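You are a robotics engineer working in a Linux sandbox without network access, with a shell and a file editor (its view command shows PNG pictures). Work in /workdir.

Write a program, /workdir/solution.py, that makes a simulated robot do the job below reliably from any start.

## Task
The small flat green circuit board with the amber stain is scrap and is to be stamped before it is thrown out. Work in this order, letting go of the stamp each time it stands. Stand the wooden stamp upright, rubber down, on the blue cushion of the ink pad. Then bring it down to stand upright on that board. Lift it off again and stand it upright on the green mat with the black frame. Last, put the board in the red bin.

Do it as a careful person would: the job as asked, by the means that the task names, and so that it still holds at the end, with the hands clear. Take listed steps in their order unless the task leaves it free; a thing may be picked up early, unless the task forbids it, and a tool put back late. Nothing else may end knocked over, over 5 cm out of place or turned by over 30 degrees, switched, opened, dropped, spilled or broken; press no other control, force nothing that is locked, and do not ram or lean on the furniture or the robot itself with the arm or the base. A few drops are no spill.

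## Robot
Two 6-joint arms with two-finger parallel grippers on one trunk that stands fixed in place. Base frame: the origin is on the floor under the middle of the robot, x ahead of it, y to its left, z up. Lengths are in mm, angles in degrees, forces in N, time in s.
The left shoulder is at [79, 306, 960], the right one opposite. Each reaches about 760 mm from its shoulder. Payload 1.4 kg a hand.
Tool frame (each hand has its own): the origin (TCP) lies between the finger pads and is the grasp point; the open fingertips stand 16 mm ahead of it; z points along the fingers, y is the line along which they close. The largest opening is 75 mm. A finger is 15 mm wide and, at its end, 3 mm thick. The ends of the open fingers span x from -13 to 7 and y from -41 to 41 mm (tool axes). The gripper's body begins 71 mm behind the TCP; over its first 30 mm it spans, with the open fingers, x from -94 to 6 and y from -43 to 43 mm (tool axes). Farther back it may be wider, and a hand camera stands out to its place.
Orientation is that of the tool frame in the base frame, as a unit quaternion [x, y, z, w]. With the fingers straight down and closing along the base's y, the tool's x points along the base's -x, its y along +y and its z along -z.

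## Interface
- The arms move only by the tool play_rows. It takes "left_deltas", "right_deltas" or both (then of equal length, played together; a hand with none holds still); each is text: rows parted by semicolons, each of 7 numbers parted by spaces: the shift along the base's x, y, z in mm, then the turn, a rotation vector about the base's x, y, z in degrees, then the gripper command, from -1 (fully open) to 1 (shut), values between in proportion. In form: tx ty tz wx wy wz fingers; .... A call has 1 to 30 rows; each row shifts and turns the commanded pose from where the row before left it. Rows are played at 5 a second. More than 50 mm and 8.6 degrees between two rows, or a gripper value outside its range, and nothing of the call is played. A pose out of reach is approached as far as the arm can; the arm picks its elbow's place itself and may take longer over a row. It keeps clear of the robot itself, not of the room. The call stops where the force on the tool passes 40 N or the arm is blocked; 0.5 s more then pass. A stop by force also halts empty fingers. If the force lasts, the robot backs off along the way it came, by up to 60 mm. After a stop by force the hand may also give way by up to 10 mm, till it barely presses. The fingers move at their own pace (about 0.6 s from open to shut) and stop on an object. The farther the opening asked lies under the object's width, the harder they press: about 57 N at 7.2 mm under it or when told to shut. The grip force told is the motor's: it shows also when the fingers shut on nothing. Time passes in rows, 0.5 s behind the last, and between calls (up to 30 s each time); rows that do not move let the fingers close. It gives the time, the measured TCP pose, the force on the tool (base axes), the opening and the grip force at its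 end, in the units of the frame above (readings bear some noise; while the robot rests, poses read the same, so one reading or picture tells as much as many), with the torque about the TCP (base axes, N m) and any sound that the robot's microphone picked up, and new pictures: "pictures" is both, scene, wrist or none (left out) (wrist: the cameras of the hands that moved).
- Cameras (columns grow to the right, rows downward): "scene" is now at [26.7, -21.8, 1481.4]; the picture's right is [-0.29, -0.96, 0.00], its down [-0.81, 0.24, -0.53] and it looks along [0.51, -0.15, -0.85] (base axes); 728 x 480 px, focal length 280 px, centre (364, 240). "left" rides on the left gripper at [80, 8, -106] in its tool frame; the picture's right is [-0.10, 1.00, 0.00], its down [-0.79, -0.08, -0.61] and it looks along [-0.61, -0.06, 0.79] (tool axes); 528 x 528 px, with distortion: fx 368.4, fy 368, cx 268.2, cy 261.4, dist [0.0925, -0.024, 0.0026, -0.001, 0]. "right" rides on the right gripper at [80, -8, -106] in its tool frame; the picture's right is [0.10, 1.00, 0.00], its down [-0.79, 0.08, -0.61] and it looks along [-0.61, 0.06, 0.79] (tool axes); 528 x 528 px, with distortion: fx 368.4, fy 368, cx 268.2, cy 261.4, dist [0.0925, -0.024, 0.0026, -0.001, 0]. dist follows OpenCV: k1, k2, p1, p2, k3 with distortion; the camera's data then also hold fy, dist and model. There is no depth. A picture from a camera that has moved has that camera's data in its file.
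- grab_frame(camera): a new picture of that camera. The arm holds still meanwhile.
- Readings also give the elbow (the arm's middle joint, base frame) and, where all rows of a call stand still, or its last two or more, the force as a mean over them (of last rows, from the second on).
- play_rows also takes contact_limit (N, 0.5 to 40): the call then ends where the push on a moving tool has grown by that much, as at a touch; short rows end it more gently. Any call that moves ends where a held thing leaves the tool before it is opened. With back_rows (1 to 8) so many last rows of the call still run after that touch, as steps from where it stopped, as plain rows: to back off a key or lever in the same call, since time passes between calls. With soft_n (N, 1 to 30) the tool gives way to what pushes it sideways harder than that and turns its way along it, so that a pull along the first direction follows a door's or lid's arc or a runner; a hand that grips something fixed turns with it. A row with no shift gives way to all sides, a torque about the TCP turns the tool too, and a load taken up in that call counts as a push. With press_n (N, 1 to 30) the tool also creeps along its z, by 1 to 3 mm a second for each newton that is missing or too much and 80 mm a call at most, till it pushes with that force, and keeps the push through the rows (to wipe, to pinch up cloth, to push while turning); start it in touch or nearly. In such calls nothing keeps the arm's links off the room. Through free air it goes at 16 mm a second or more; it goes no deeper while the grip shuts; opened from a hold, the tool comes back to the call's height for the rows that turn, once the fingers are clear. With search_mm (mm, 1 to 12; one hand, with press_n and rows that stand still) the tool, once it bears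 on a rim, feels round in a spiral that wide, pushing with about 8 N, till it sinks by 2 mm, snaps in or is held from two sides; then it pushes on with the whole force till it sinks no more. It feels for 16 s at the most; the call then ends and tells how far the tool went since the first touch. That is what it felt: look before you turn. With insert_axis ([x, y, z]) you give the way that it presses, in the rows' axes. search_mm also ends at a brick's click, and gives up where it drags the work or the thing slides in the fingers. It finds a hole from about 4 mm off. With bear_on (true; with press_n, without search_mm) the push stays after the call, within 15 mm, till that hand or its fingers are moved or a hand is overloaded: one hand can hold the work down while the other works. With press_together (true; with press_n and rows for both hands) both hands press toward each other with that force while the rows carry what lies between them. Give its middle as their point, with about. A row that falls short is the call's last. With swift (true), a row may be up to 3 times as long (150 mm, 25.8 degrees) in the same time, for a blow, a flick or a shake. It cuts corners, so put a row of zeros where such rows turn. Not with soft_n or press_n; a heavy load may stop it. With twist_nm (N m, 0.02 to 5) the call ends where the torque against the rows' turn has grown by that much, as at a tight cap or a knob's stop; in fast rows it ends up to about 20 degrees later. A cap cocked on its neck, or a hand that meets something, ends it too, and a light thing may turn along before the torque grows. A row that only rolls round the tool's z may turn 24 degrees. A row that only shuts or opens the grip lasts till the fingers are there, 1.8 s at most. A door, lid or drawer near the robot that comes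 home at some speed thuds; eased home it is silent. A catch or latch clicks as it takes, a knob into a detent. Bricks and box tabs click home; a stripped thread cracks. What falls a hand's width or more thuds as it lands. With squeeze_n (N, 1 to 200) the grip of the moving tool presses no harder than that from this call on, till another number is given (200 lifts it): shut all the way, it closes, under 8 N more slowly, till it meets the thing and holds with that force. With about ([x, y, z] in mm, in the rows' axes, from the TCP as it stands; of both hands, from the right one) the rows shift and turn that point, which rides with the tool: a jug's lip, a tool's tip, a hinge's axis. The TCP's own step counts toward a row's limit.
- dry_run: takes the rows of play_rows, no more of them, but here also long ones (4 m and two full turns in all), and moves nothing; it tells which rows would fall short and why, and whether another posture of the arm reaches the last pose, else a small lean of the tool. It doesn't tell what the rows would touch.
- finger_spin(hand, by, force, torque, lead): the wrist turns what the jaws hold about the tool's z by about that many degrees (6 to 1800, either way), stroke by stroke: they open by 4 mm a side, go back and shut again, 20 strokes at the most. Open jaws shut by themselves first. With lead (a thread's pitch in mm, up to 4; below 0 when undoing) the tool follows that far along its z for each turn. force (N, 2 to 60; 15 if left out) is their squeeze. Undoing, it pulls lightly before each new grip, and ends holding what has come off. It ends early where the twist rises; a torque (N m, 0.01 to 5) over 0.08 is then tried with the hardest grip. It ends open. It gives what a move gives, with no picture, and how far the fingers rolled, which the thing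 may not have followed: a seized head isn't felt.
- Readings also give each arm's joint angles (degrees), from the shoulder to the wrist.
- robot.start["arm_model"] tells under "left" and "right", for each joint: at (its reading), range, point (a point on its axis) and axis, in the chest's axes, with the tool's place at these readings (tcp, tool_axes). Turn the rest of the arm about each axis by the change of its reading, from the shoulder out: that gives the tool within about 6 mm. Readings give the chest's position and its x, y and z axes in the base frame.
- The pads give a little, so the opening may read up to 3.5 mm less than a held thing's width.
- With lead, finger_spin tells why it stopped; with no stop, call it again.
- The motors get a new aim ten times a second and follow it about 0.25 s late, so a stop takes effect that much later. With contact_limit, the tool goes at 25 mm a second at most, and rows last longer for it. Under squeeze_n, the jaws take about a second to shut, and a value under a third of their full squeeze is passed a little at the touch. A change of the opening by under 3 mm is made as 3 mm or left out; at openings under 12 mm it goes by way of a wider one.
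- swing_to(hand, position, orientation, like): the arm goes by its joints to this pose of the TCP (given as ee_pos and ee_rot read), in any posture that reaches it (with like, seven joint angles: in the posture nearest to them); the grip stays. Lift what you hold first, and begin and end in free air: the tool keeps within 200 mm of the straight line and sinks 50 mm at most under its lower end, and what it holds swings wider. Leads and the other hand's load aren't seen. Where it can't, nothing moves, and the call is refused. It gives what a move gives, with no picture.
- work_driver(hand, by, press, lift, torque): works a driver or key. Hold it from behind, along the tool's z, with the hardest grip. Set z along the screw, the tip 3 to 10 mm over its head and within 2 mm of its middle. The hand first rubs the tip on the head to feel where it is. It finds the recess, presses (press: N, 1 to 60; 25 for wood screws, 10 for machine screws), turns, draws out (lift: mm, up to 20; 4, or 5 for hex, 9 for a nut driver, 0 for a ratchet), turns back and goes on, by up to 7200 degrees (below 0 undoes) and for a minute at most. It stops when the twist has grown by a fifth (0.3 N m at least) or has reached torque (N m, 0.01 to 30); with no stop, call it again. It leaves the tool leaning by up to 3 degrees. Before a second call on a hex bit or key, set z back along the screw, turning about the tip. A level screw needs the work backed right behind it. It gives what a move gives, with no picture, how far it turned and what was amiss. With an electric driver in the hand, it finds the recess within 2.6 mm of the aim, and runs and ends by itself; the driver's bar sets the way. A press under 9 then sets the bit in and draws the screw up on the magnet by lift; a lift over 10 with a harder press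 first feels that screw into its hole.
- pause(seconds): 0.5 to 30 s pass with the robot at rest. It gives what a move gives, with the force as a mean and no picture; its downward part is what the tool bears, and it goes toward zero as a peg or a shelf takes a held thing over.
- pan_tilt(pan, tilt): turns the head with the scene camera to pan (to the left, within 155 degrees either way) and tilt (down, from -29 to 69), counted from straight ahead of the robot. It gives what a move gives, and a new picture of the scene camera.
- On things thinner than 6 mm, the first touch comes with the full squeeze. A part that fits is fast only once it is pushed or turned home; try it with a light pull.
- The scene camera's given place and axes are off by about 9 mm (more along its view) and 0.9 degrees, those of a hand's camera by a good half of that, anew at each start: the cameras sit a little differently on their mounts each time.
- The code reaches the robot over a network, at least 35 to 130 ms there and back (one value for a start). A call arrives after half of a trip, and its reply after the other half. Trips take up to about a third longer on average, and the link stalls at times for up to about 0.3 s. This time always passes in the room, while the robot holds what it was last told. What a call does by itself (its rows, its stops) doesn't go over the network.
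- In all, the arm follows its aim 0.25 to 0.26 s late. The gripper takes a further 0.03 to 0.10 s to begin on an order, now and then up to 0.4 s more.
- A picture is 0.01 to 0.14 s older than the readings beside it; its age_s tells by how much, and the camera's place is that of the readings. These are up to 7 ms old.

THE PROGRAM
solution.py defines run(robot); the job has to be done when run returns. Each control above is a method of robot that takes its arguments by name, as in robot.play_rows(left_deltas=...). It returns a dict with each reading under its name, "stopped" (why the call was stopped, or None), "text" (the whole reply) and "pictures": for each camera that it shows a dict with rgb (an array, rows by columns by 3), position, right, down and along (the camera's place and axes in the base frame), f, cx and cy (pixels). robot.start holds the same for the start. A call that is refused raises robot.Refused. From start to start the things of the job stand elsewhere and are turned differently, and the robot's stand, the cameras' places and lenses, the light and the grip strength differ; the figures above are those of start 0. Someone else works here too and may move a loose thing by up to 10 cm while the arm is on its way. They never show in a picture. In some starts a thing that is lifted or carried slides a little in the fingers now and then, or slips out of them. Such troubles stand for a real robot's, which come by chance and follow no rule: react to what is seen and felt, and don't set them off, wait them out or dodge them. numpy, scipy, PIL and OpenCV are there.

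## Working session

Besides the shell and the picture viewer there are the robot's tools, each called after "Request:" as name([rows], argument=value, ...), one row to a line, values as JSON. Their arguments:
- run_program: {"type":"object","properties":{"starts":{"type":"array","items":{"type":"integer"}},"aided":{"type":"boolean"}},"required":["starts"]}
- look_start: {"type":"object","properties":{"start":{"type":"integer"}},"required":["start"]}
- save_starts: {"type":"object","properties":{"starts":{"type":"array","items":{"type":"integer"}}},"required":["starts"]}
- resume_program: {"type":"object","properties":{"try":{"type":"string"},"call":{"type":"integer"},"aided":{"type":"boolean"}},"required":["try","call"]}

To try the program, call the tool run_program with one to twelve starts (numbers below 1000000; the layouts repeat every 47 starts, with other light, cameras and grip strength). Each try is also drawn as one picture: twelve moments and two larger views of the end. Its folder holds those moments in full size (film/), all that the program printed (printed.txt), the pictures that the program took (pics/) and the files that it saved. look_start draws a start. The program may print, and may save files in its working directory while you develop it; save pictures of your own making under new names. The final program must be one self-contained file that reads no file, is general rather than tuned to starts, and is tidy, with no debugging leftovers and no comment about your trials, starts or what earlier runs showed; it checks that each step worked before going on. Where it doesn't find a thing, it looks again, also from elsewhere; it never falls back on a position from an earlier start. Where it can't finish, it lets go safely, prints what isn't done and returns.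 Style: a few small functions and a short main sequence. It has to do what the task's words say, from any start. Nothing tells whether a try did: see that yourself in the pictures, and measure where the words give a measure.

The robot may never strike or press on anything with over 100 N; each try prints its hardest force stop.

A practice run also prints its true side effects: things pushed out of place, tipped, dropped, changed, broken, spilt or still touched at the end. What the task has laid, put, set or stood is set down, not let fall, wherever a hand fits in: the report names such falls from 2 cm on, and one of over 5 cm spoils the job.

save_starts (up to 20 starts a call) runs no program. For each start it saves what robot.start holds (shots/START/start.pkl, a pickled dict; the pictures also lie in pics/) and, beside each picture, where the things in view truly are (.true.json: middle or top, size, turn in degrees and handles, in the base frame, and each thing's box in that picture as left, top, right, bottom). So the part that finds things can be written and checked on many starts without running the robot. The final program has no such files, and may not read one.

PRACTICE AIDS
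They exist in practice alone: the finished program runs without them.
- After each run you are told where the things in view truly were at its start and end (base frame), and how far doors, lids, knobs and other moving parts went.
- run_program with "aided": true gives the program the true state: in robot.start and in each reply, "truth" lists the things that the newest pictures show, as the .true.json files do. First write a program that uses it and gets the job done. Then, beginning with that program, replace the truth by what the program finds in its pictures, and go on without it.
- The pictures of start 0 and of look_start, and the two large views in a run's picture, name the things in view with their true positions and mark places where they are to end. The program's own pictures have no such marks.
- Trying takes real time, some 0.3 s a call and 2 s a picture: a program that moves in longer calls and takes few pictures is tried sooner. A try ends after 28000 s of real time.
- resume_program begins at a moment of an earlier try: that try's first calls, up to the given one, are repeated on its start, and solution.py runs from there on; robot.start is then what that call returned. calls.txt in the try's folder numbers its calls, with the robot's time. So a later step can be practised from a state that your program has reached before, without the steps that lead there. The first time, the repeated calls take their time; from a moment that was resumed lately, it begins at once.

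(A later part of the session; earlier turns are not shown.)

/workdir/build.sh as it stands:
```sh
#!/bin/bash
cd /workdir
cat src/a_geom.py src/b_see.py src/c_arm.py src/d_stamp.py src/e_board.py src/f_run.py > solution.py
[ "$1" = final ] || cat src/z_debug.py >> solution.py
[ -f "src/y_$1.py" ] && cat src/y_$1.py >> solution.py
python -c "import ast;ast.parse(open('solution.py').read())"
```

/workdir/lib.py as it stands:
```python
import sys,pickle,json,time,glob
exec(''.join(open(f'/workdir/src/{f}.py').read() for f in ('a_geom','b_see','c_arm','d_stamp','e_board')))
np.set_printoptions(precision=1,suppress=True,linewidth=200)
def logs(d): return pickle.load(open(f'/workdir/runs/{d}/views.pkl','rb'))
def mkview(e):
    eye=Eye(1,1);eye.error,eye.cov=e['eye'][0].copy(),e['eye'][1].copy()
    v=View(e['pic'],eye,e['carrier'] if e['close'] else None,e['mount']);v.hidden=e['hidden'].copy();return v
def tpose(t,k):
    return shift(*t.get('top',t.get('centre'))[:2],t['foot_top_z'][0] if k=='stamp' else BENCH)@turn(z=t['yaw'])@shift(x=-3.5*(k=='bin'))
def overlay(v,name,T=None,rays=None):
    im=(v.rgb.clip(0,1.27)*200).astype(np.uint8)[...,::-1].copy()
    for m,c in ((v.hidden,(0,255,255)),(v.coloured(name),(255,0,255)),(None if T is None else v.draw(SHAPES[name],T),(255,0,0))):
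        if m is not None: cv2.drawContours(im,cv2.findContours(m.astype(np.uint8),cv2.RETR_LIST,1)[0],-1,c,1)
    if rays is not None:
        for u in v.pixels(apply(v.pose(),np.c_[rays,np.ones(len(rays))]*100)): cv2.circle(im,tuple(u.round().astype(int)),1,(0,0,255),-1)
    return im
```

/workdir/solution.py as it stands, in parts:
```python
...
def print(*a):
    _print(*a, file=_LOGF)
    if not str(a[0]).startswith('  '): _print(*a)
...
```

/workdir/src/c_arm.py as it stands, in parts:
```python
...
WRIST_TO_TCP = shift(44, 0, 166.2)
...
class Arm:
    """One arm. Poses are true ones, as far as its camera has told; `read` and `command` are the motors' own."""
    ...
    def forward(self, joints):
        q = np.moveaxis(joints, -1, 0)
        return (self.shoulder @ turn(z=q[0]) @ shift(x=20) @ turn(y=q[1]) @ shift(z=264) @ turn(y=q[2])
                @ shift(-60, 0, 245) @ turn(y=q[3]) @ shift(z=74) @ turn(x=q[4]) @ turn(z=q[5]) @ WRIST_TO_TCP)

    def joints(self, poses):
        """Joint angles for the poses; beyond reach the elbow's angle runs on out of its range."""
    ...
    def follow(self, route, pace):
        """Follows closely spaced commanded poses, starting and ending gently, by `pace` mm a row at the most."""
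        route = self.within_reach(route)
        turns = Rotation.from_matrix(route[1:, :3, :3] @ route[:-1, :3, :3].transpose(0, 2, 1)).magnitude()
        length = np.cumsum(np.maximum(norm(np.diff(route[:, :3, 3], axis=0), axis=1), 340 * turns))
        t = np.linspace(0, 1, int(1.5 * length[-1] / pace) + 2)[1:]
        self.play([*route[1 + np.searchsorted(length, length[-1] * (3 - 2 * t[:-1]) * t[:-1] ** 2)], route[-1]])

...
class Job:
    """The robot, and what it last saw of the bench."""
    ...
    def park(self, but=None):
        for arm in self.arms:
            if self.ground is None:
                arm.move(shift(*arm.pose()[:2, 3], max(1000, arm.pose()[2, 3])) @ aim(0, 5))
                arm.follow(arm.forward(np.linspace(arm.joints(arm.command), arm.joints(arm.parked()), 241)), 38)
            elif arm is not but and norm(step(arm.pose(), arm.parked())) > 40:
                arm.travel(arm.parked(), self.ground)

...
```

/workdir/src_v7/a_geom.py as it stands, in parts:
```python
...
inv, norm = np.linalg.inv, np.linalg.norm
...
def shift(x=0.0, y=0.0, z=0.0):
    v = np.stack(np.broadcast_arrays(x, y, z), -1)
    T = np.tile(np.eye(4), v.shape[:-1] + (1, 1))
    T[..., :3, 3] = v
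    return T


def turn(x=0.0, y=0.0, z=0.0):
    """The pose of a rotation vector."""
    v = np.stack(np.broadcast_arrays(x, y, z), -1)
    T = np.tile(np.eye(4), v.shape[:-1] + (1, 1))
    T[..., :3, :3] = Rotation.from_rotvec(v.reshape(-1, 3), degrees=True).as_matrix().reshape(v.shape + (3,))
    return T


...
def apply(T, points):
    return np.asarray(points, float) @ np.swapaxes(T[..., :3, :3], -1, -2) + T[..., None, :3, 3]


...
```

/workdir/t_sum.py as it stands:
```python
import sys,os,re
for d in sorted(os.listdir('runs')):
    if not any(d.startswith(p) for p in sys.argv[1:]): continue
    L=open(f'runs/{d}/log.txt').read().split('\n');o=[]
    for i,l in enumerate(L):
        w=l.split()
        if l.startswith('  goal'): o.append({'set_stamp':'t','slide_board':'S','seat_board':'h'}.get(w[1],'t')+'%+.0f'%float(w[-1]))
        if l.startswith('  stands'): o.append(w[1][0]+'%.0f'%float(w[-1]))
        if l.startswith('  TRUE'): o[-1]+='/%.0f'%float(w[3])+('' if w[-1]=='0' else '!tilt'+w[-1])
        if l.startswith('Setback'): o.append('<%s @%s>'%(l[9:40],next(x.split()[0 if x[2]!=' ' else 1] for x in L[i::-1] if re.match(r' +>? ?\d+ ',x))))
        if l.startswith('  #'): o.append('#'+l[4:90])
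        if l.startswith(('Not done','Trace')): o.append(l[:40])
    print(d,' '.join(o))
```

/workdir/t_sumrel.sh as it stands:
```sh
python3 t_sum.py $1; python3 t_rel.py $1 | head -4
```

Request:
run_program(starts=[129,96,130,131,132,133,134,135], aided=true)

```text
start 129: the program ran to its end; ended at 309 s after 201 calls; force stops 0; side effects: none; picture: runs/040_start129/film.png
truly, at the start (base frame, mm): rubber stamp middle [445.0, 67.0, 924.0], turned 150.0 degrees; ink pad top [500.0, -35.0, 899.0], turned -98.0 degrees; freshly soldered board middle [472.0, -222.0, 887.0], turned 14.0 degrees; cleaning jig middle [740.0, -250.0, 889.0], turned -90.0 degrees; red reject bin middle [549.0, -497.0, 907.0], turned 61.0 degrees; ink pad middle [536.0, -40.0, 893.0], turned -98.0 degrees; route card middle [670.0, 200.0, 886.0], turned -90.0 degrees; grey screw dish middle [710.0, -480.0, 892.0], turned -90.0 degrees
truly, at the end (base frame, mm): rubber stamp middle [729.0, -261.0, 927.0], turned 87.0 degrees; ink pad top [500.0, -35.0, 899.0], turned -98.0 degrees; freshly soldered board middle [547.0, -519.0, 925.0], turned 59.0 degrees; cleaning jig middle [740.0, -250.0, 889.0], turned -90.0 degrees; red reject bin middle [564.0, -497.0, 907.0], turned 62.0 degrees
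truly, parts that move: conveyor main switch turns from -45 (shut) to 45 (open) degrees: 45 at the start, 45 to 45 on the way, 45 at the end; bowl feeder switch turns from -12 (shut) to 12 (open) degrees: -12 at the start, -12 to -12 on the way, -12 at the end; green send button slides from 0 (shut) to 4 (open) mm: -0 at the start, -0 to -0 on the way, -0 at the end; hexagon socket turns from 0 (shut) to 360 (open) degrees: 0 at the start, 0 to 0 on the way, 0 at the end; driver spindle slides from 0 (shut) to 8 (open) mm: -0 at the start, -0 to -0 on the way, -0 at the end; feed rate dial turns from -45 (shut) to 45 (open) degrees: -45 at the start, -45 to -45 on the way, -45 at the end; red stop button slides from 0 (shut) to 4 (open) mm: -0 at the start, -0 to -0 on the way, -0 at the end
Done.
end t 309.1 calls 201 cpu 35

start 96: the program ran to its end; ended at 316 s after 210 calls; force stops 0; side effects: none; picture: runs/040_start96/film.png
truly, at the start (base frame, mm): rubber stamp middle [655.0, 135.0, 924.0], turned 57.0 degrees; ink pad top [535.0, -34.0, 899.0], turned -92.0 degrees; freshly soldered board middle [531.0, -200.0, 887.0], turned -58.0 degrees; cleaning jig middle [790.0, -200.0, 889.0], turned -90.0 degrees; red reject bin middle [576.0, -465.0, 907.0], turned -177.0 degrees; ink pad middle [571.0, -35.0, 893.0], turned -92.0 degrees; route card middle [720.0, 250.0, 886.0], turned -90.0 degrees
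truly, at the end (base frame, mm): rubber stamp middle [775.0, -228.0, 927.0], turned 91.0 degrees; ink pad top [535.0, -34.0, 899.0], turned -92.0 degrees; freshly soldered board middle [591.0, -466.0, 924.0], turned -1.0 degrees; cleaning jig middle [790.0, -200.0, 889.0], turned -90.0 degrees; red reject bin middle [593.0, -469.0, 907.0], turned 179.0 degrees
truly, parts that move: feed rate dial turns from -45 (shut) to 45 (open) degrees: -45 at the start, -45 to -45 on the way, -45 at the end; conveyor main switch turns from -45 (shut) to 45 (open) degrees: 45 at the start, 45 to 45 on the way, 45 at the end; bowl feeder switch turns from -12 (shut) to 12 (open) degrees: -12 at the start, -12 to -12 on the way, -12 at the end; blue return button slides from 0 (shut) to 4 (open) mm: -0 at the start, -0 to -0 on the way, -0 at the end; green send button slides from 0 (shut) to 4 (open) mm: -0 at the start, -0 to -0 on the way, -0 at the end; red stop button slides from 0 (shut) to 4 (open) mm: -0 at the start, -0 to -0 on the way, -0 at the end; hexagon socket turns from 0 (shut) to 360 (open) degrees: 0 at the start, 0 to 0 on the way, 0 at the end; driver spindle slides from 0 (shut) to 8 (open) mm: -0 at the start, -0 to -0 on the way, -0 at the end
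Done.
end t 316.4 calls 210 cpu 43

start 130: the program ran to its end; ended at 343 s after 225 calls; force stops 0; side effects: none; picture: runs/040_start130/film.png
truly, at the start (base frame, mm): rubber stamp middle [541.0, 259.0, 924.0], turned 154.0 degrees; ink pad top [428.0, 98.0, 899.0], turned 5.0 degrees; freshly soldered board middle [505.0, -88.0, 887.0], turned 75.0 degrees; cleaning jig middle [690.0, -100.0, 889.0], turned -90.0 degrees; red reject bin top [513.0, -362.0, 888.0], turned 106.0 degrees; red reject bin middle [513.0, -361.0, 907.0], turned 106.0 degrees; ink pad middle [425.0, 134.0, 893.0], turned 5.0 degrees; route card middle [620.0, 350.0, 886.0], turned -90.0 degrees; hexagon socket middle [655.0, -431.0, 916.0], turned to 0.0 degrees (shut 0.0, open 360.0); grey screw dish middle [660.0, -330.0, 892.0], turned -90.0 degrees; driver spindle middle [655.0, -455.0, 916.0], slid to -0.0 (shut 0.0, open 8.0); amber standoff driver middle [673.0, -570.0, 913.0], turned -180.0 degrees; antistatic brush middle [640.0, 104.0, 902.0], turned -80.0 degrees
truly, at the end (base frame, mm): rubber stamp middle [691.0, -93.0, 927.0], turned -92.0 degrees; ink pad top [429.0, 98.0, 899.0], turned 6.0 degrees; freshly soldered board middle [521.0, -360.0, 924.0], turned 105.0 degrees; cleaning jig middle [690.0, -100.0, 889.0], turned -90.0 degrees; red reject bin middle [525.0, -361.0, 907.0], turned 105.0 degrees
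truly, parts that move: hexagon socket turns from 0 (shut) to 360 (open) degrees: 0 at the start, 0 to 0 on the way, 0 at the end; driver spindle slides from 0 (shut) to 8 (open) mm: -0 at the start, -0 to -0 on the way, -0 at the end; conveyor main switch turns from -45 (shut) to 45 (open) degrees: 45 at the start, 45 to 45 on the way, 45 at the end; green send button slides from 0 (shut) to 4 (open) mm: -0 at the start, -0 to -0 on the way, -0 at the end; red stop button slides from 0 (shut) to 4 (open) mm: -0 at the start, -0 to -0 on the way, -0 at the end; blue return button slides from 0 (shut) to 4 (open) mm: -0 at the start, -0 to -0 on the way, -0 at the end; feed rate dial turns from -45 (shut) to 45 (open) degrees: -45 at the start, -45 to -45 on the way, -45 at the end; bowl feeder switch turns from -12 (shut) to 12 (open) degrees: -12 at the start, -12 to -12 on the way, -12 at the end
Done.
end t 343.2 calls 225 cpu 49

start 131: the program ran to its end; ended at 293 s after 199 calls; force stops 0; side effects: none; picture: runs/040_start131/film.png
truly, at the start (base frame, mm): rubber stamp middle [402.0, 206.0, 924.0], turned -157.0 degrees; ink pad top [444.0, 86.0, 899.0], turned 129.0 degrees; freshly soldered board middle [396.0, -112.0, 887.0], turned 1.0 degrees; cleaning jig middle [690.0, -200.0, 889.0], turned -90.0 degrees; red reject bin top [473.0, -392.0, 888.0], turned -27.0 degrees; red reject bin middle [474.0, -393.0, 907.0], turned -27.0 degrees; route card middle [620.0, 250.0, 886.0], turned -90.0 degrees; ink pad middle [416.0, 63.0, 893.0], turned 129.0 degrees; grey screw dish middle [660.0, -430.0, 892.0], turned -90.0 degrees; hexagon socket middle [655.0, -531.0, 916.0], turned to 0.0 degrees (shut 0.0, open 360.0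); antistatic brush middle [640.0, 111.0, 902.0], turned -80.0 degrees; driver spindle middle [655.0, -555.0, 916.0], slid to -0.0 (shut 0.0, open 8.0)
truly, at the end (base frame, mm): rubber stamp middle [696.0, -196.0, 927.0], turned 90.0 degrees; ink pad top [444.0, 86.0, 899.0], turned 129.0 degrees; freshly soldered board middle [468.0, -388.0, 923.0], turned -27.0 degrees; cleaning jig middle [690.0, -200.0, 889.0], turned -90.0 degrees; red reject bin middle [476.0, -394.0, 907.0], turned -27.0 degrees
truly, parts that move: hexagon socket turns from 0 (shut) to 360 (open) degrees: 0 at the start, 0 to 0 on the way, 0 at the end; driver spindle slides from 0 (shut) to 8 (open) mm: -0 at the start, -0 to -0 on the way, -0 at the end; conveyor main switch turns from -45 (shut) to 45 (open) degrees: 45 at the start, 45 to 45 on the way, 45 at the end; red stop button slides from 0 (shut) to 4 (open) mm: -0 at the start, -0 to -0 on the way, -0 at the end; green send button slides from 0 (shut) to 4 (open) mm: -0 at the start, -0 to -0 on the way, -0 at the end; blue return button slides from 0 (shut) to 4 (open) mm: -0 at the start, -0 to -0 on the way, -0 at the end; bowl feeder switch turns from -12 (shut) to 12 (open) degrees: -12 at the start, -12 to -12 on the way, -12 at the end; feed rate dial turns from -45 (shut) to 45 (open) degrees: -45 at the start, -45 to -45 on the way, -45 at the end
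Done.
end t 293.0 calls 199 cpu 34

start 132: the program ran to its end; ended at 317 s after 213 calls; force stops 0; side effects: none; picture: runs/040_start132/film.png
truly, at the start (base frame, mm): rubber stamp middle [519.0, 233.0, 924.0], turned 128.0 degrees; ink pad top [445.0, 120.0, 899.0], turned 99.0 degrees; freshly soldered board middle [438.0, -47.0, 887.0], turned -165.0 degrees; cleaning jig middle [690.0, -100.0, 889.0], turned -90.0 degrees; red reject bin top [500.0, -231.0, 888.0], turned 170.0 degrees; ink pad middle [409.0, 114.0, 893.0], turned 99.0 degrees; red reject bin middle [499.0, -231.0, 907.0], turned 170.0 degrees; route card middle [620.0, 350.0, 886.0], turned -90.0 degrees; antistatic brush middle [640.0, 160.0, 902.0], turned -80.0 degrees; hexagon socket middle [655.0, -431.0, 916.0], turned to 0.0 degrees (shut 0.0, open 360.0); grey screw dish middle [660.0, -330.0, 892.0], turned -90.0 degrees; driver spindle middle [655.0, -455.0, 916.0], slid to -0.0 (shut 0.0, open 8.0); amber standoff driver middle [673.0, -570.0, 913.0], turned -180.0 degrees
truly, at the end (base frame, mm): rubber stamp middle [690.0, -91.0, 927.0], turned 4.0 degrees; ink pad top [445.0, 120.0, 899.0], turned 99.0 degrees; freshly soldered board middle [510.0, -228.0, 925.0], turned 167.0 degrees; cleaning jig middle [690.0, -100.0, 889.0], turned -90.0 degrees; red reject bin middle [509.0, -236.0, 907.0], turned 167.0 degrees
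truly, parts that move: hexagon socket turns from 0 (shut) to 360 (open) degrees: 0 at the start, 0 to 0 on the way, 0 at the end; driver spindle slides from 0 (shut) to 8 (open) mm: -0 at the start, -0 to -0 on the way, -0 at the end; feed rate dial turns from -45 (shut) to 45 (open) degrees: -45 at the start, -45 to -45 on the way, -45 at the end; conveyor main switch turns from -45 (shut) to 45 (open) degrees: 45 at the start, 45 to 45 on the way, 45 at the end; green send button slides from 0 (shut) to 4 (open) mm: -0 at the start, -0 to -0 on the way, -0 at the end; bowl feeder switch turns from -12 (shut) to 12 (open) degrees: -12 at the start, -12 to -12 on the way, -12 at the end; red stop button slides from 0 (shut) to 4 (open) mm: -0 at the start, -0 to -0 on the way, -0 at the end; blue return button slides from 0 (shut) to 4 (open) mm: -0 at the start, -0 to -0 on the way, -0 at the end
Done.
end t 317.0 calls 213 cpu 43

start 133: the program ran to its end; ended at 354 s after 240 calls; force stops 0; side effects: none; picture: runs/040_start133/film.png
truly, at the start (base frame, mm): rubber stamp middle [417.0, 380.0, 924.0], turned 11.0 degrees; ink pad top [368.0, 160.0, 899.0], turned -142.0 degrees; freshly soldered board middle [523.0, -36.0, 887.0], turned 3.0 degrees; cleaning jig middle [690.0, -100.0, 889.0], turned -90.0 degrees; red reject bin top [399.0, -281.0, 888.0], turned -61.0 degrees; red reject bin middle [400.0, -282.0, 907.0], turned -61.0 degrees; ink pad middle [390.0, 131.0, 893.0], turned -142.0 degrees; route card middle [620.0, 350.0, 886.0], turned -90.0 degrees; driver spindle middle [655.0, -455.0, 916.0], slid to -0.0 (shut 0.0, open 8.0); hexagon socket middle [655.0, -431.0, 916.0], turned to 0.0 degrees (shut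 0.0, open 360.0); steel screw middle [636.0, -345.0, 891.0], turned -41.0 degrees
truly, at the end (base frame, mm): rubber stamp middle [700.0, -95.0, 927.0], turned 0.0 degrees; ink pad top [368.0, 160.0, 899.0], turned -142.0 degrees; freshly soldered board middle [397.0, -263.0, 924.0], turned -59.0 degrees; cleaning jig middle [690.0, -100.0, 889.0], turned -90.0 degrees; red reject bin middle [409.0, -280.0, 907.0], turned -59.0 degrees
truly, parts that move: driver spindle slides from 0 (shut) to 8 (open) mm: -0 at the start, -0 to -0 on the way, -0 at the end; hexagon socket turns from 0 (shut) to 360 (open) degrees: 0 at the start, 0 to 0 on the way, 0 at the end; blue return button slides from 0 (shut) to 4 (open) mm: -0 at the start, -0 to -0 on the way, -0 at the end; red stop button slides from 0 (shut) to 4 (open) mm: -0 at the start, -0 to -0 on the way, -0 at the end; conveyor main switch turns from -45 (shut) to 45 (open) degrees: 45 at the start, 45 to 45 on the way, 45 at the end; green send button slides from 0 (shut) to 4 (open) mm: -0 at the start, -0 to -0 on the way, -0 at the end; feed rate dial turns from -45 (shut) to 45 (open) degrees: -45 at the start, -45 to -45 on the way, -45 at the end; bowl feeder switch turns from -12 (shut) to 12 (open) degrees: -12 at the start, -12 to -12 on the way, -12 at the end
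Done.
end t 353.4 calls 240 cpu 42

start 134: the program ran to its end; ended at 316 s after 201 calls; force stops 0; side effects: none; picture: runs/040_start134/film.png
truly, at the start (base frame, mm): rubber stamp middle [453.0, 406.0, 924.0], turned -142.0 degrees; ink pad top [369.0, 273.0, 899.0], turned -98.0 degrees; freshly soldered board middle [400.0, 87.0, 887.0], turned 51.0 degrees; cleaning jig middle [690.0, 100.0, 889.0], turned -90.0 degrees; red reject bin top [406.0, -203.0, 888.0], turned 150.0 degrees; ink pad middle [405.0, 268.0, 893.0], turned -98.0 degrees; red reject bin middle [405.0, -202.0, 907.0], turned 150.0 degrees; antistatic brush middle [640.0, 303.0, 902.0], turned -80.0 degrees; amber standoff driver middle [673.0, -370.0, 913.0], turned -180.0 degrees; route card middle [620.0, 550.0, 886.0], turned -90.0 degrees; driver spindle middle [655.0, -255.0, 916.0], slid to -0.0 (shut 0.0, open 8.0); hexagon socket middle [655.0, -231.0, 916.0], turned to 0.0 degrees (shut 0.0, open 360.0); grey screw dish middle [660.0, -130.0, 892.0], turned -90.0 degrees
truly, at the end (base frame, mm): rubber stamp middle [691.0, 94.0, 927.0], turned -99.0 degrees; ink pad top [369.0, 273.0, 899.0], turned -99.0 degrees; freshly soldered board middle [404.0, -204.0, 924.0], turned -31.0 degrees; cleaning jig middle [690.0, 100.0, 889.0], turned -90.0 degrees; ink pad middle [405.0, 268.0, 893.0], turned -99.0 degrees; red reject bin middle [404.0, -207.0, 907.0], turned 150.0 degrees
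truly, parts that move: driver spindle slides from 0 (shut) to 8 (open) mm: -0 at the start, -0 to -0 on the way, -0 at the end; hexagon socket turns from 0 (shut) to 360 (open) degrees: 0 at the start, 0 to 0 on the way, 0 at the end; conveyor main switch turns from -45 (shut) to 45 (open) degrees: 45 at the start, 45 to 45 on the way, 45 at the end; bowl feeder switch turns from -12 (shut) to 12 (open) degrees: -12 at the start, -12 to -12 on the way, -12 at the end; green send button slides from 0 (shut) to 4 (open) mm: -0 at the start, -0 to -0 on the way, -0 at the end; feed rate dial turns from -45 (shut) to 45 (open) degrees: -45 at the start, -45 to -45 on the way, -45 at the end; red stop button slides from 0 (shut) to 4 (open) mm: -0 at the start, -0 to -0 on the way, -0 at the end; blue return button slides from 0 (shut) to 4 (open) mm: -0 at the start, -0 to -0 on the way, -0 at the end
Done.
end t 315.8 calls 201 cpu 63

start 135: the program ran to its end; ended at 305 s after 212 calls; force stops 0; side effects: none; picture: runs/040_start135/film.png
truly, at the start (base frame, mm): rubber stamp middle [389.0, 230.0, 924.0], turned -98.0 degrees; ink pad top [424.0, 42.0, 899.0], turned 20.0 degrees; freshly soldered board middle [512.0, -122.0, 887.0], turned -7.0 degrees; cleaning jig middle [690.0, -200.0, 889.0], turned -90.0 degrees; red reject bin top [422.0, -318.0, 888.0], turned 128.0 degrees; red reject bin middle [421.0, -317.0, 907.0], turned 128.0 degrees; ink pad middle [412.0, 76.0, 893.0], turned 20.0 degrees; route card middle [620.0, 250.0, 886.0], turned -90.0 degrees; antistatic brush middle [640.0, 119.0, 902.0], turned -80.0 degrees; hexagon socket middle [655.0, -531.0, 916.0], turned to 0.0 degrees (shut 0.0, open 360.0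); driver spindle middle [655.0, -555.0, 916.0], slid to -0.0 (shut 0.0, open 8.0); grey screw dish middle [660.0, -430.0, 892.0], turned -90.0 degrees
truly, at the end (base frame, mm): rubber stamp middle [695.0, -200.0, 927.0], turned -179.0 degrees; ink pad top [424.0, 42.0, 899.0], turned 20.0 degrees; freshly soldered board middle [430.0, -310.0, 925.0], turned -49.0 degrees; cleaning jig middle [690.0, -200.0, 889.0], turned -90.0 degrees; red reject bin middle [434.0, -310.0, 907.0], turned 130.0 degrees
truly, parts that move: hexagon socket turns from 0 (shut) to 360 (open) degrees: 0 at the start, 0 to 0 on the way, 0 at the end; driver spindle slides from 0 (shut) to 8 (open) mm: -0 at the start, -0 to -0 on the way, -0 at the end; feed rate dial turns from -45 (shut) to 45 (open) degrees: -45 at the start, -45 to -45 on the way, -45 at the end; bowl feeder switch turns from -12 (shut) to 12 (open) degrees: -12 at the start, -12 to -12 on the way, -12 at the end; conveyor main switch turns from -45 (shut) to 45 (open) degrees: 45 at the start, 45 to 45 on the way, 45 at the end; green send button slides from 0 (shut) to 4 (open) mm: -0 at the start, -0 to -0 on the way, -0 at the end
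Done.
end t 304.9 calls 212 cpu 41
```

```bash
cd /workdir; sh t_sumrel.sh 040
```

```text
040_start129 t+1 c9/13 t+1 b28/27 t-22 m22/24 S+2 h+1 h+12 m22/24
040_start130 t-1 c10/9 t-4 b33/31 t-2 m3/35 S+2 S+2 h-8 h+12 m30/35
040_start131 t-3 c15/14 t-1 b32/33 t-5 m32/31 S+2 h-8 h+11 m32/31
040_start132 t-1 c10/14 t-0 b30/30 t+10 m16/21 S+5 h-9 h+16 m16/21
040_start133 t-0 c12/12 t-2 b32/33 t-8 m13/12 S+2 S+2 S+1 h-6 h+10 m13/12
040_start134 t+1 c11/11 t-2 b34/35 t+6 m26/31 S+2 h-6 h+12 m26/31
040_start135 t+1 c12/12 t+2 b33/34 t-5 m19/17 S+3 S+2 h-6 h+13 #208 play_rows None the right forearm leant on something, up to 8 N m18/17
040_start96 t+1 c5/10 t-0 b28/26 t-8 m21/21 S+2 S+1 h-1 h+11 m21/21
23 [-2.6 -1.5 -0.8 -0.2  0.6]
0.6000000000001364 040_start133 707.1 [22.6 11.5  5.2  0.8  0.3  0.1  0.1  0.6] [ 5.   1.9 -0.4 -0.8  2.7  6.5 10.5 15. ] 1
0.09999999999990905 040_start129 508.3 [10.7  1.3  0.3  0.3  0.1] [ 7.3  5.9  8.9 12.9 16.7] 1
-0.1999999999999318 040_start134 691.4 [ 0.7 -0.6 -0.8 -0.9 -0.8 -0.7 -0.2] [-14.4  -7.7  -3.9  -0.    4.1   8.2  12.7] 2
```

```bash
cd /workdir; tail -42 runs/040_start135/log.txt | cut -c1-200; grep -l "leant" runs/*/log.txt; grep -B7 -A2 "stands mat spare 3" runs/040_start130/log.txt | head -12 | cut -c1-170; cat runs/040_start135/printed.txt
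```

```text
   * [([396.0, -315.0, 974.0], -52.0, 31, [926.0, 1022.0]), ([421.0, -317.0, 907.0], 128.0, 0, [885.0, 929.0])]
   > 194 follow move settle [ 333.6 -295.9 1006.2] lag [-3.7 -3.1 -3.1  1.1  0.7 -0.5] F [-0.1 -3.4 -1.4] w 3.6
   * [([396.0, -315.0, 974.0], -52.0, 32, [926.0, 1023.0]), ([421.0, -317.0, 907.0], 128.0, 0, [885.0, 929.0])]
   > 195 follow move settle [ 335.4 -294.7 1007.8] lag [-3.3 -2.6 -2.7  1.   0.7 -0.7] F [-0.2 -2.4 -1. ] w 3.6
   * [([397.0, -314.0, 976.0], -52.0, 31, [928.0, 1024.0]), ([421.0, -317.0, 907.0], 128.0, 0, [885.0, 929.0])]
   > 196 follow move touch_down [ 336.1 -293.   980. ] lag [-2.4 -0.8 -0.5  1.1  0.4 -0.6] F [ 0.5 -0.1  1.1] w 3.6
   * [([399.0, -313.0, 949.0], -52.0, 31, [901.0, 996.0]), ([421.0, -317.0, 907.0], 128.0, 0, [885.0, 929.0])]
   > 197 follow move touch_down [ 335.8 -293.3  973. ] lag [-2.7 -1.1  0.5  1.3  0.  -0.6] F [-0.2 -1.1  1.4] w 3.6
   * [([399.0, -313.0, 942.0], -51.0, 31, [895.0, 990.0]), ([421.0, -317.0, 907.0], 128.0, 0, [885.0, 929.0])]
   > 198 follow move touch_down [ 336.1 -292.8  967.9] lag [-2.4 -0.6 -0.6  1.2  0.2 -0.7] F [0.  0.4 1.4] w 3.6
   * [([399.0, -312.0, 937.0], -51.0, 31, [889.0, 984.0]), ([421.0, -317.0, 907.0], 128.0, 0, [885.0, 929.0])]
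   > 199 follow move touch_down [ 335.7 -292.9  963.5] lag [-2.8 -0.7 -1.   1.3  0.1 -0.7] F [0.2 1.  1.3] w 3.6
   * [([399.0, -313.0, 933.0], -51.0, 30, [885.0, 980.0]), ([421.0, -317.0, 907.0], 128.0, 0, [885.0, 929.0])]
   > 200 follow move touch_down [ 337.3 -292.2  962.2] lag [-1.2  0.   1.7  1.2 -0.3 -0.5] F [ 0.3 -0.9  2.3] w 3.6
   * [([400.0, -312.0, 932.0], -51.0, 30, [886.0, 978.0]), ([421.0, -317.0, 907.0], 128.0, 0, [885.0, 929.0])]
   > 201 follow move touch_down [ 337.9 -292.1  961.9] lag [-0.6  0.1  5.4  0.6 -0.6 -0.2] F [-0.2 -0.7  3.1] w 3.6
   * [([402.0, -312.0, 932.0], -51.0, 30, [887.0, 978.0]), ([421.0, -317.0, 907.0], 128.0, 0, [885.0, 929.0])]
   > 202 follow move touch_down [ 339.1 -292.   961.1] lag [ 0.6  0.2  8.6  0.  -1.3 -0. ] F [-0.6 -0.1  3. ] w 3.6
   * [([403.0, -312.0, 933.0], -51.0, 29, [888.0, 977.0]), ([421.0, -317.0, 907.0], 128.0, 0, [885.0, 929.0])]
  goal seat_board [ 334.9 -295.3  972.7] touched at -6.380129025391625
   > 203 follow move seat_board [ 356.  -291.5  952.3] lag [-4.8 -0.7 -1.1  0.5  1.1 -0. ] F [-2.5 -2.7  0.4] w 3.6
   * [([422.0, -311.0, 928.0], -51.0, 24, [890.0, 966.0]), ([427.0, -313.0, 907.0], 129.0, 0, [885.0, 929.0])]
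   > 204 follow move touch_down [ 357.3 -290.8  950.5] lag [-3.5 -0.   2.1  0.7 -0.   0.1] F [-2.4 -2.9  2.1] w 3.6
   * [([424.0, -310.0, 928.0], -51.0, 23, [891.0, 964.0]), ([429.0, -312.0, 907.0], 129.0, 0, [885.0, 929.0])]
   > 205 follow move touch_down [ 361.2 -289.8  948.8] lag [ 0.4  1.   8.4 -0.  -1.7  0.4] F [-1.8  0.2  4.1] w 3.6
   * [([429.0, -309.0, 929.0], -50.0, 21, [895.0, 962.0]), ([433.0, -310.0, 907.0], 130.0, 0, [885.0, 929.0])]
  goal seat_board [ 357.3 -293.9  940.6] touched at 13.416141708165696
   > 206 follow relax seat_board [ 361.6 -289.3  948.8] lag [ 0.4  0.5  0.  -0.  -0.8  0.1] F [1.4 2.3 0.2] w 3.6
   * [([429.0, -309.0, 929.0], -50.0, 20, [896.0, 961.0]), ([434.0, -310.0, 907.0], 130.0, 0, [885.0, 929.0])]
   > 207 grip seat_board bin_board [ 361.1 -290.2  953.3] lag [-0.1 -0.4  4.5 -0.9 -1.   0.3] F [-0.2 -0.1  0.8] w 15.9
   * [([430.0, -310.0, 925.0], -49.0, 23, [887.0, 962.0]), ([434.0, -310.0, 907.0], 130.0, 0, [885.0, 929.0])]
  # 208 play_rows None the right forearm leant on something, up to 8 N
   > 208 follow move seat_board [ 334.1 -237.3  951. ] lag [-1.2 -2.8  3.2  0.  -0.6 -0. ] F [-0.1 -4.5  0.8] w 16.2
   * [([430.0, -310.0, 925.0], -49.0, 23, [887.0, 962.0]), ([434.0, -310.0, 907.0], 130.0, 0, [885.0, 929.0])]
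   > 210 follow travel park [ 187.4 -531.1 1074.4] lag [-2.6 -1.1 -0.4 -0.2 -0.1 -0. ] F [-0.4  1.9 -3.4] w 16.2
  in bin True
  212 find stamp head ov 0.78 [ 701.4 -204.8  883.7] yaw 0 lean 0.9 err [ 5.8 -5. ] -1 true z 888.0 tilt 0 
  212 track stamp head ov 0.77 [ 695.9 -203.5  887.9] yaw 0 lean 0.1 err [ 0.9 -3.5] -1 true z 888.0 tilt 0 
  stands mat spare 18.3
  TRUE mat spare 17.0 tilt 0
Done.
end t 304.9 calls 212 cpu 41
runs/040_start135/log.txt
   * [([521.0, -360.0, 924.0], 105.0, 18, [893.0, 955.0]), ([525.0, -361.0, 907.0], 105.0, 0, [885.0, 929.0])]
   > 221 follow move seat_board [ 428.8 -273.   963.2] lag [-1.3 -1.5 -7.9 -0.2  1.2  0.2] F [ 0.5 -0.3 -3. ] w 16.4
   * [([521.0, -360.0, 924.0], 105.0, 18, [893.0, 955.0]), ([525.0, -361.0, 907.0], 105.0, 0, [885.0, 929.0])]
   > 223 follow travel park [ 189.  -530.2 1075.5] lag [-1.  -0.2 -0.7 -0.3  0.2  0. ] F [ 0.3  1.6 -2.5] w 16.4
  in bin True
  225 find stamp head ov 0.37 [685.3 -96.8 882.9] yaw 87 lean 0.7 err [-6.  -4.2] -1 true z 888.0 tilt 0 
  225 track stamp head ov 0.57 [679.6 -96.7 887.9] yaw 86 lean 0.0 err [-11.4  -3.7] -2 true z 888.0 tilt 0 
  stands mat spare 30.2
  TRUE mat spare 35.0 tilt 0
Done.
Done.
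end t 304.9 calls 212 cpu 41
```

View /workdir/runs/040_start135/film.png

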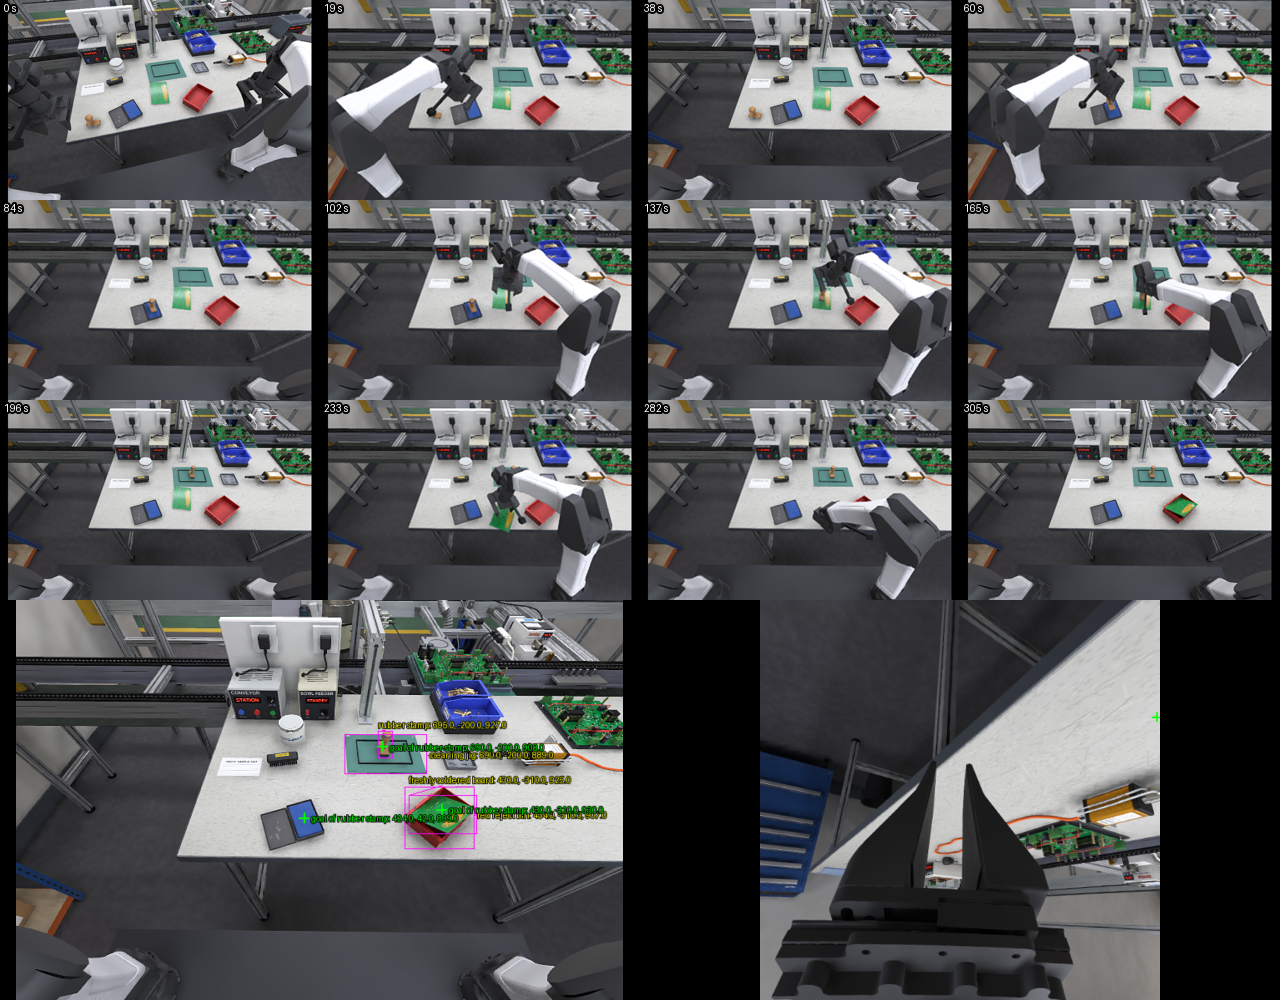

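```bash
cd /workdir; cp solution.py /tmp/keep_solution.py; cat src/a_geom.py src/b_see.py src/c_arm.py > solution.py; cat >> solution.py <<'E'

def run(robot):
    r = robot.pan_tilt(pan=-20, tilt=62)
    print(r['right_ee_pos'], r['right_ee_rot'], r['right_joint angles'], r['right_elbow'])
    cv2.imwrite('a.png', r['pictures']['scene']['rgb'][..., ::-1])
E
sed -n '207,212p' runs/040_start135/calls.txt;  grep -n -B7 "stands mat spare 3\.[0-9]" runs/040_start130/log.txt | cut -c1-170; ls runs/040_start130/dbg | grep -E "^1[23]"
```

```text
207 293.1 s play_rows
208 296.5 s play_rows
209 296.6 s dry_run
210 302.7 s play_rows
211 303.8 s pan_tilt
212 304.9 s pan_tilt
124_stamp69.jpg
135_bin74_scene.jpg
135_board72_scene.jpg
135_cushion71_scene.jpg
135_mat73_scene.jpg
135_stamp70_scene.jpg
136_stamp75_scene.jpg
137_stamp76_scene.jpg
138_stamp77_scene.jpg
139_stamp78_scene.jpg
139_stamp79_scene.jpg
```

Request:
resume_program(try="040_start135", call=208, aided=true)

```text
start 135: the program ran to its end; ended at 298 s after 1 calls; force stops 0; side effects: none; picture: runs/041_start135/film.png
truly, at the start (base frame, mm): rubber stamp middle [389.0, 230.0, 924.0], turned -98.0 degrees; ink pad top [424.0, 42.0, 899.0], turned 20.0 degrees; freshly soldered board middle [512.0, -122.0, 887.0], turned -7.0 degrees; cleaning jig middle [690.0, -200.0, 889.0], turned -90.0 degrees; red reject bin top [422.0, -318.0, 888.0], turned 128.0 degrees; red reject bin middle [421.0, -317.0, 907.0], turned 128.0 degrees; ink pad middle [412.0, 76.0, 893.0], turned 20.0 degrees; route card middle [620.0, 250.0, 886.0], turned -90.0 degrees; antistatic brush middle [640.0, 119.0, 902.0], turned -80.0 degrees; hexagon socket middle [655.0, -531.0, 916.0], turned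 to 0.0 degrees (shut 0.0, open 360.0); driver spindle middle [655.0, -555.0, 916.0], slid to -0.0 (shut 0.0, open 8.0); grey screw dish middle [660.0, -430.0, 892.0], turned -90.0 degrees
truly, at the end (base frame, mm): rubber stamp middle [695.0, -200.0, 927.0], turned -179.0 degrees; ink pad top [424.0, 42.0, 899.0], turned 20.0 degrees; freshly soldered board middle [430.0, -310.0, 925.0], turned -49.0 degrees; cleaning jig middle [690.0, -200.0, 889.0], turned -90.0 degrees; red reject bin middle [434.0, -310.0, 907.0], turned 130.0 degrees; ink pad middle [412.0, 76.0, 893.0], turned 20.0 degrees; steel screw middle [658.0, -409.0, 891.0], turned -29.0 degrees; grey screw dish middle [660.0, -430.0, 892.0], turned -90.0 degrees; steel screw middle [657.0, -445.0, 891.0], turned -17.0 degrees; steel screw middle [679.0, -446.0, 891.0], turned 7.0 degrees; hexagon socket middle [655.0, -531.0, 916.0], turned to 0.0 degrees (shut 0.0, open 360.0)
truly, parts that move: hexagon socket turns from 0 (shut) to 360 (open) degrees: 0 at the start, 0 to 0 on the way, 0 at the end; driver spindle slides from 0 (shut) to 8 (open) mm: -0 at the start, -0 to -0 on the way, -0 at the end; feed rate dial turns from -45 (shut) to 45 (open) degrees: -45 at the start, -45 to -45 on the way, -45 at the end; bowl feeder switch turns from -12 (shut) to 12 (open) degrees: -12 at the start, -12 to -12 on the way, -12 at the end; conveyor main switch turns from -45 (shut) to 45 (open) degrees: 45 at the start, 45 to 45 on the way, 45 at the end; green send button slides from 0 (shut) to 4 (open) mm: -0 at the start, -0 to -0 on the way, -0 at the end
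[334.2, -237.2, 951.0] [-0.283, 0.715, -0.626, 0.13] [45.6, 34.6, 0.0, 106.8, 87.2, 163.9, 39.9] [179.1, -179.1, 1176.8]
```

```bash
cd /workdir; cat > t_tmp.py <<'E'
from lib import *
arm=Arm.__new__(Arm);arm.shoulder=shift(60,-300,960);arm.side=-1
T=shift(334.2,-237.2,951);T[:3,:3]=Rotation.from_quat([-0.283, 0.715, -0.626, 0.13]).as_matrix()
q=arm.joints(T);print(q,T[:3,:3])
E=arm.shoulder @ turn(z=q[0]) @ shift(x=20) @ turn(y=q[1]) @ shift(z=264)@turn(y=q[2])
F=E@shift(-60,0,245)
print(E[:3,3],F[:3,3],(T@inv(WRIST_TO_TCP))[:3,3])
print('camera in forearm frame',apply(inv(F)@T,[(88,0,-108),(-48,0,-109),(-48,50,-109),(-48,-50,-109)]))
a=cv2.imread('runs/041_start135/a.png');b=cv2.imread('runs/040_start130/dbg/139_stamp79_scene.jpg');c=cv2.imread('runs/040_start130/dbg/135_stamp70_scene.jpg');d=cv2.imread('runs/040_start130/dbg/139_stamp78_scene.jpg')
z=lambda i:cv2.resize(i[110:230,330:512],None,fx=4,fy=4,interpolation=cv2.INTER_NEAREST)
cv2.imwrite('/tmp/m.png',np.vstack([np.hstack([a,z(c)]),np.hstack([b,z(d)])]))
E
python3 t_tmp.py; grep -E "^  13[5-9] " runs/040_start130/log.txt | cut -c1-160
```

```text
[ 45.6  34.7 106.8  87.3  73.9  40.1] [[-0.8 -0.2  0.5]
 [-0.6  0.1 -0.8]
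 [ 0.2 -1.  -0.2]]
[ 179.2 -178.4 1177. ] [ 318.9  -35.9 1022.7] [279.9 -75.7 973.9]
camera in forearm frame [[176.3 -32.4 -92.8]
 [ 87.1 -55.7   7.2]
 [122.3 -45.1  41. ]
 [ 51.9 -66.3 -26.7]]
  135 find stamp head ov 0.34  
  136 find stamp head ov 0.51  
  137 find stamp head ov 0.23  
  138 find stamp head ov 0.50  
  139 find stamp head ov 0.40 [691.2 -96.  882.1] yaw 87 lean 0.6 err [-0.2 -2.8] -1 true z 888.0 tilt 0 
  139 track stamp head ov 0.55  
```

View /tmp/m.png

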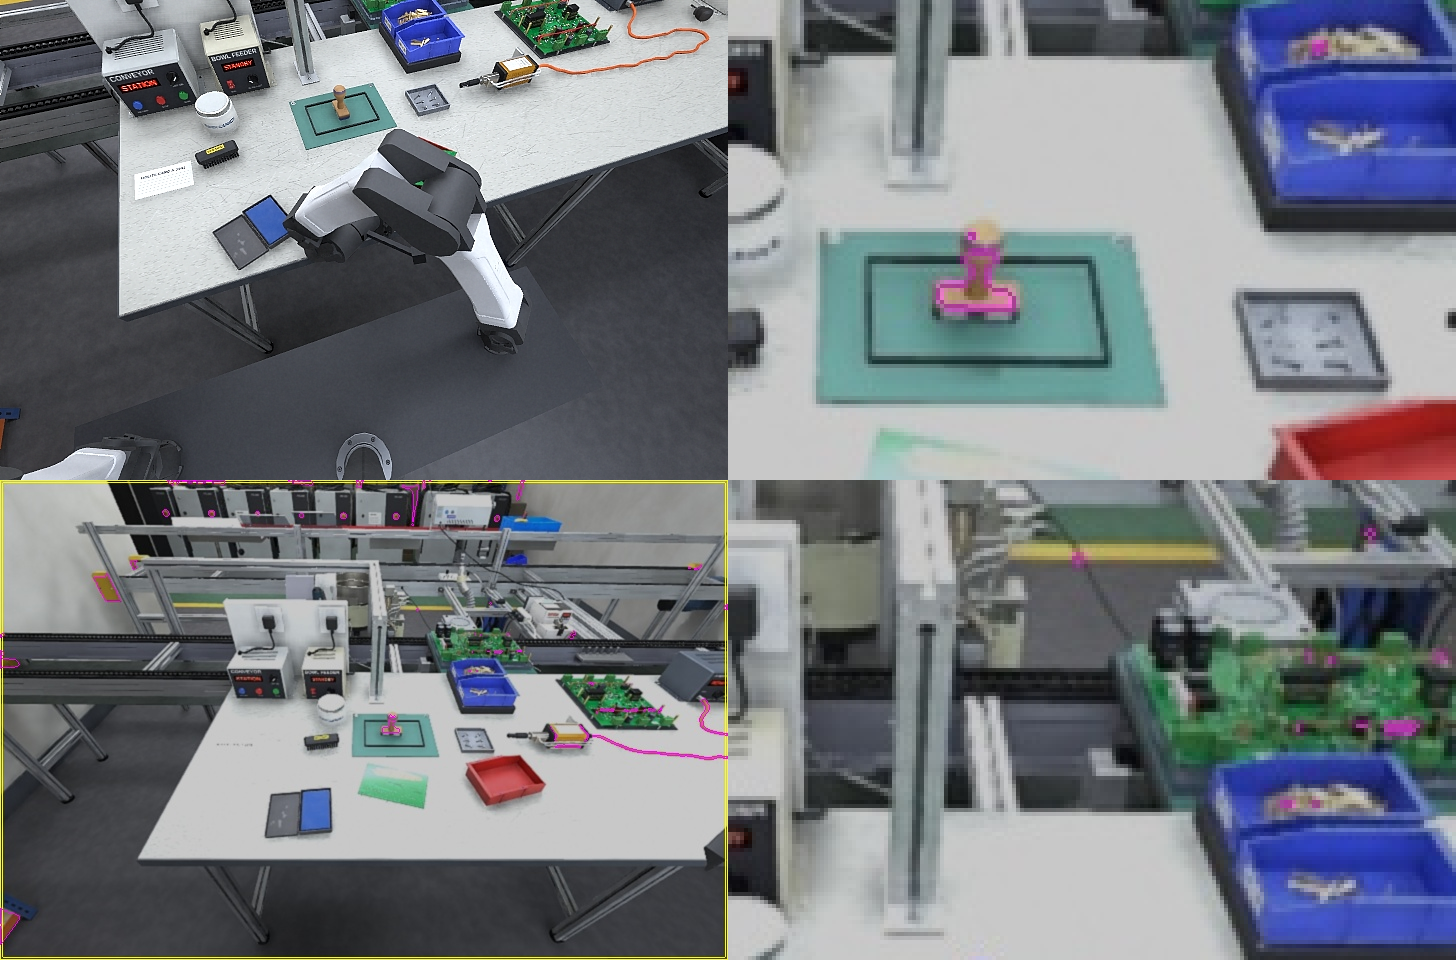

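```bash
cd /workdir; cat src/a_geom.py src/b_see.py src/c_arm.py > solution.py; cat >> solution.py <<'E'

def run(robot):
    import re
    job = Job(robot); job.park(); arm = job.arms[1]
    f = open('out.txt', 'w')
    def go(q):
        route = arm.forward(np.linspace(arm.joints(arm.command), np.array(q, float), 241))
        try: arm.follow(route, 38)
        except Trouble as e: pass
        t = arm.reply['text']
        m = re.search(r'leant on something, up to (\d+)', t)
        return ('L' + m[1] if m else '.') + ('R' if 'out of reach' in t else '') + ('S' if arm.reply['stopped'] else '')
    for q6 in (-100, -45, 0, 40, 100):
        for q4 in (87, 78, 65):
            row = []
            for sign in (1, -1):
                go((-80, 25, 70, q4, 0, q6))
                for q5 in (45, 55, 62, 68, 74, 80, 86):
                    row.append(go((-80, 25, 70, q4, sign * q5, q6)))
                row.append('|')
            print(q6, q4, ' '.join(row), file=f)
            go((-80, 25, 70, q4, 0, q6))
E
```

```text
(no output)
```

Request:
run_program(starts=[135], aided=true)

```text
start 135: the program ran to its end; ended at 500 s after 259 calls; force stops 0; side effects: none; picture: runs/042_start135/film.png
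truly, at the start (base frame, mm): rubber stamp middle [389.0, 230.0, 924.0], turned -98.0 degrees; ink pad top [424.0, 42.0, 899.0], turned 20.0 degrees; freshly soldered board middle [512.0, -122.0, 887.0], turned -7.0 degrees; cleaning jig middle [690.0, -200.0, 889.0], turned -90.0 degrees; red reject bin top [422.0, -318.0, 888.0], turned 128.0 degrees; red reject bin middle [421.0, -317.0, 907.0], turned 128.0 degrees; ink pad middle [412.0, 76.0, 893.0], turned 20.0 degrees; route card middle [620.0, 250.0, 886.0], turned -90.0 degrees; antistatic brush middle [640.0, 119.0, 902.0], turned -80.0 degrees; hexagon socket middle [655.0, -531.0, 916.0], turned to 0.0 degrees (shut 0.0, open 360.0); driver spindle middle [655.0, -555.0, 916.0], slid to -0.0 (shut 0.0, open 8.0); grey screw dish middle [660.0, -430.0, 892.0], turned -90.0 degrees
truly, at the end (base frame, mm): rubber stamp middle [389.0, 230.0, 924.0], turned -98.0 degrees; ink pad top [424.0, 42.0, 899.0], turned 20.0 degrees; freshly soldered board middle [512.0, -122.0, 887.0], turned -7.0 degrees; cleaning jig middle [690.0, -200.0, 889.0], turned -90.0 degrees; red reject bin top [422.0, -318.0, 888.0], turned 128.0 degrees
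truly, parts that move: hexagon socket turns from 0 (shut) to 360 (open) degrees: 0 at the start, 0 to 0 on the way, 0 at the end; driver spindle slides from 0 (shut) to 8 (open) mm: -0 at the start, -0 to -0 on the way, -0 at the end
```

```bash
cd /workdir; cat runs/042_start135/out.txt; cp /tmp/keep_solution.py solution.py; ./build.sh
```

```text
-100 87 . . . . . . . | . . . . . . . |
-100 78 . . . . . . . | . . . . . . . |
-100 65 . . . . . . . | . . . . . . . |
-45 87 . . . . . . . | . . . . . . . |
-45 78 . . . . . . . | . . . . . . . |
-45 65 . . . . . . . | . . . . . . . |
0 87 . . . . . . . | . . . . . . . |
0 78 . . . . . . . | . . . . . . . |
0 65 . . . . . . . | . . . . . . . |
40 87 . . . . . . . | . . . . . . . |
40 78 . . . . . . . | . . . . . . . |
40 65 . . . . . . . | . . . . . . . |
100 87 . . . . . . . | . . . . . . . |
100 78 . . . . . . . | . . . . . . . |
100 65 . . . . . . . | . . . . . . . |
```

```bash
cd /workdir; cat src/a_geom.py src/b_see.py src/c_arm.py > solution.py; cat >> solution.py <<'E'

def run(robot):
    import re
    np.set_printoptions(precision=1, suppress=True, linewidth=200)
    r = robot.start
    R = Rotation.from_quat(r['right_ee_rot']).as_matrix()
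    d = -R[:, 2] * 8
    for i in range(10):
        r = robot.play_rows(right_deltas=f'{d[0]:.2f} {d[1]:.2f} {d[2]:.2f} 0 0 0 0.573')
        ex = [x for x in r['text'].split('\n') if not x.startswith(('left_', 'right_', 'chest', 'head', 't:', 'truth', 'left joints', 'right joints', 'stopped in'))]
        print(r['right_ee_pos'], r['right_joint angles'], r['right_force'], ex)
E
```

```text
(no output)
```

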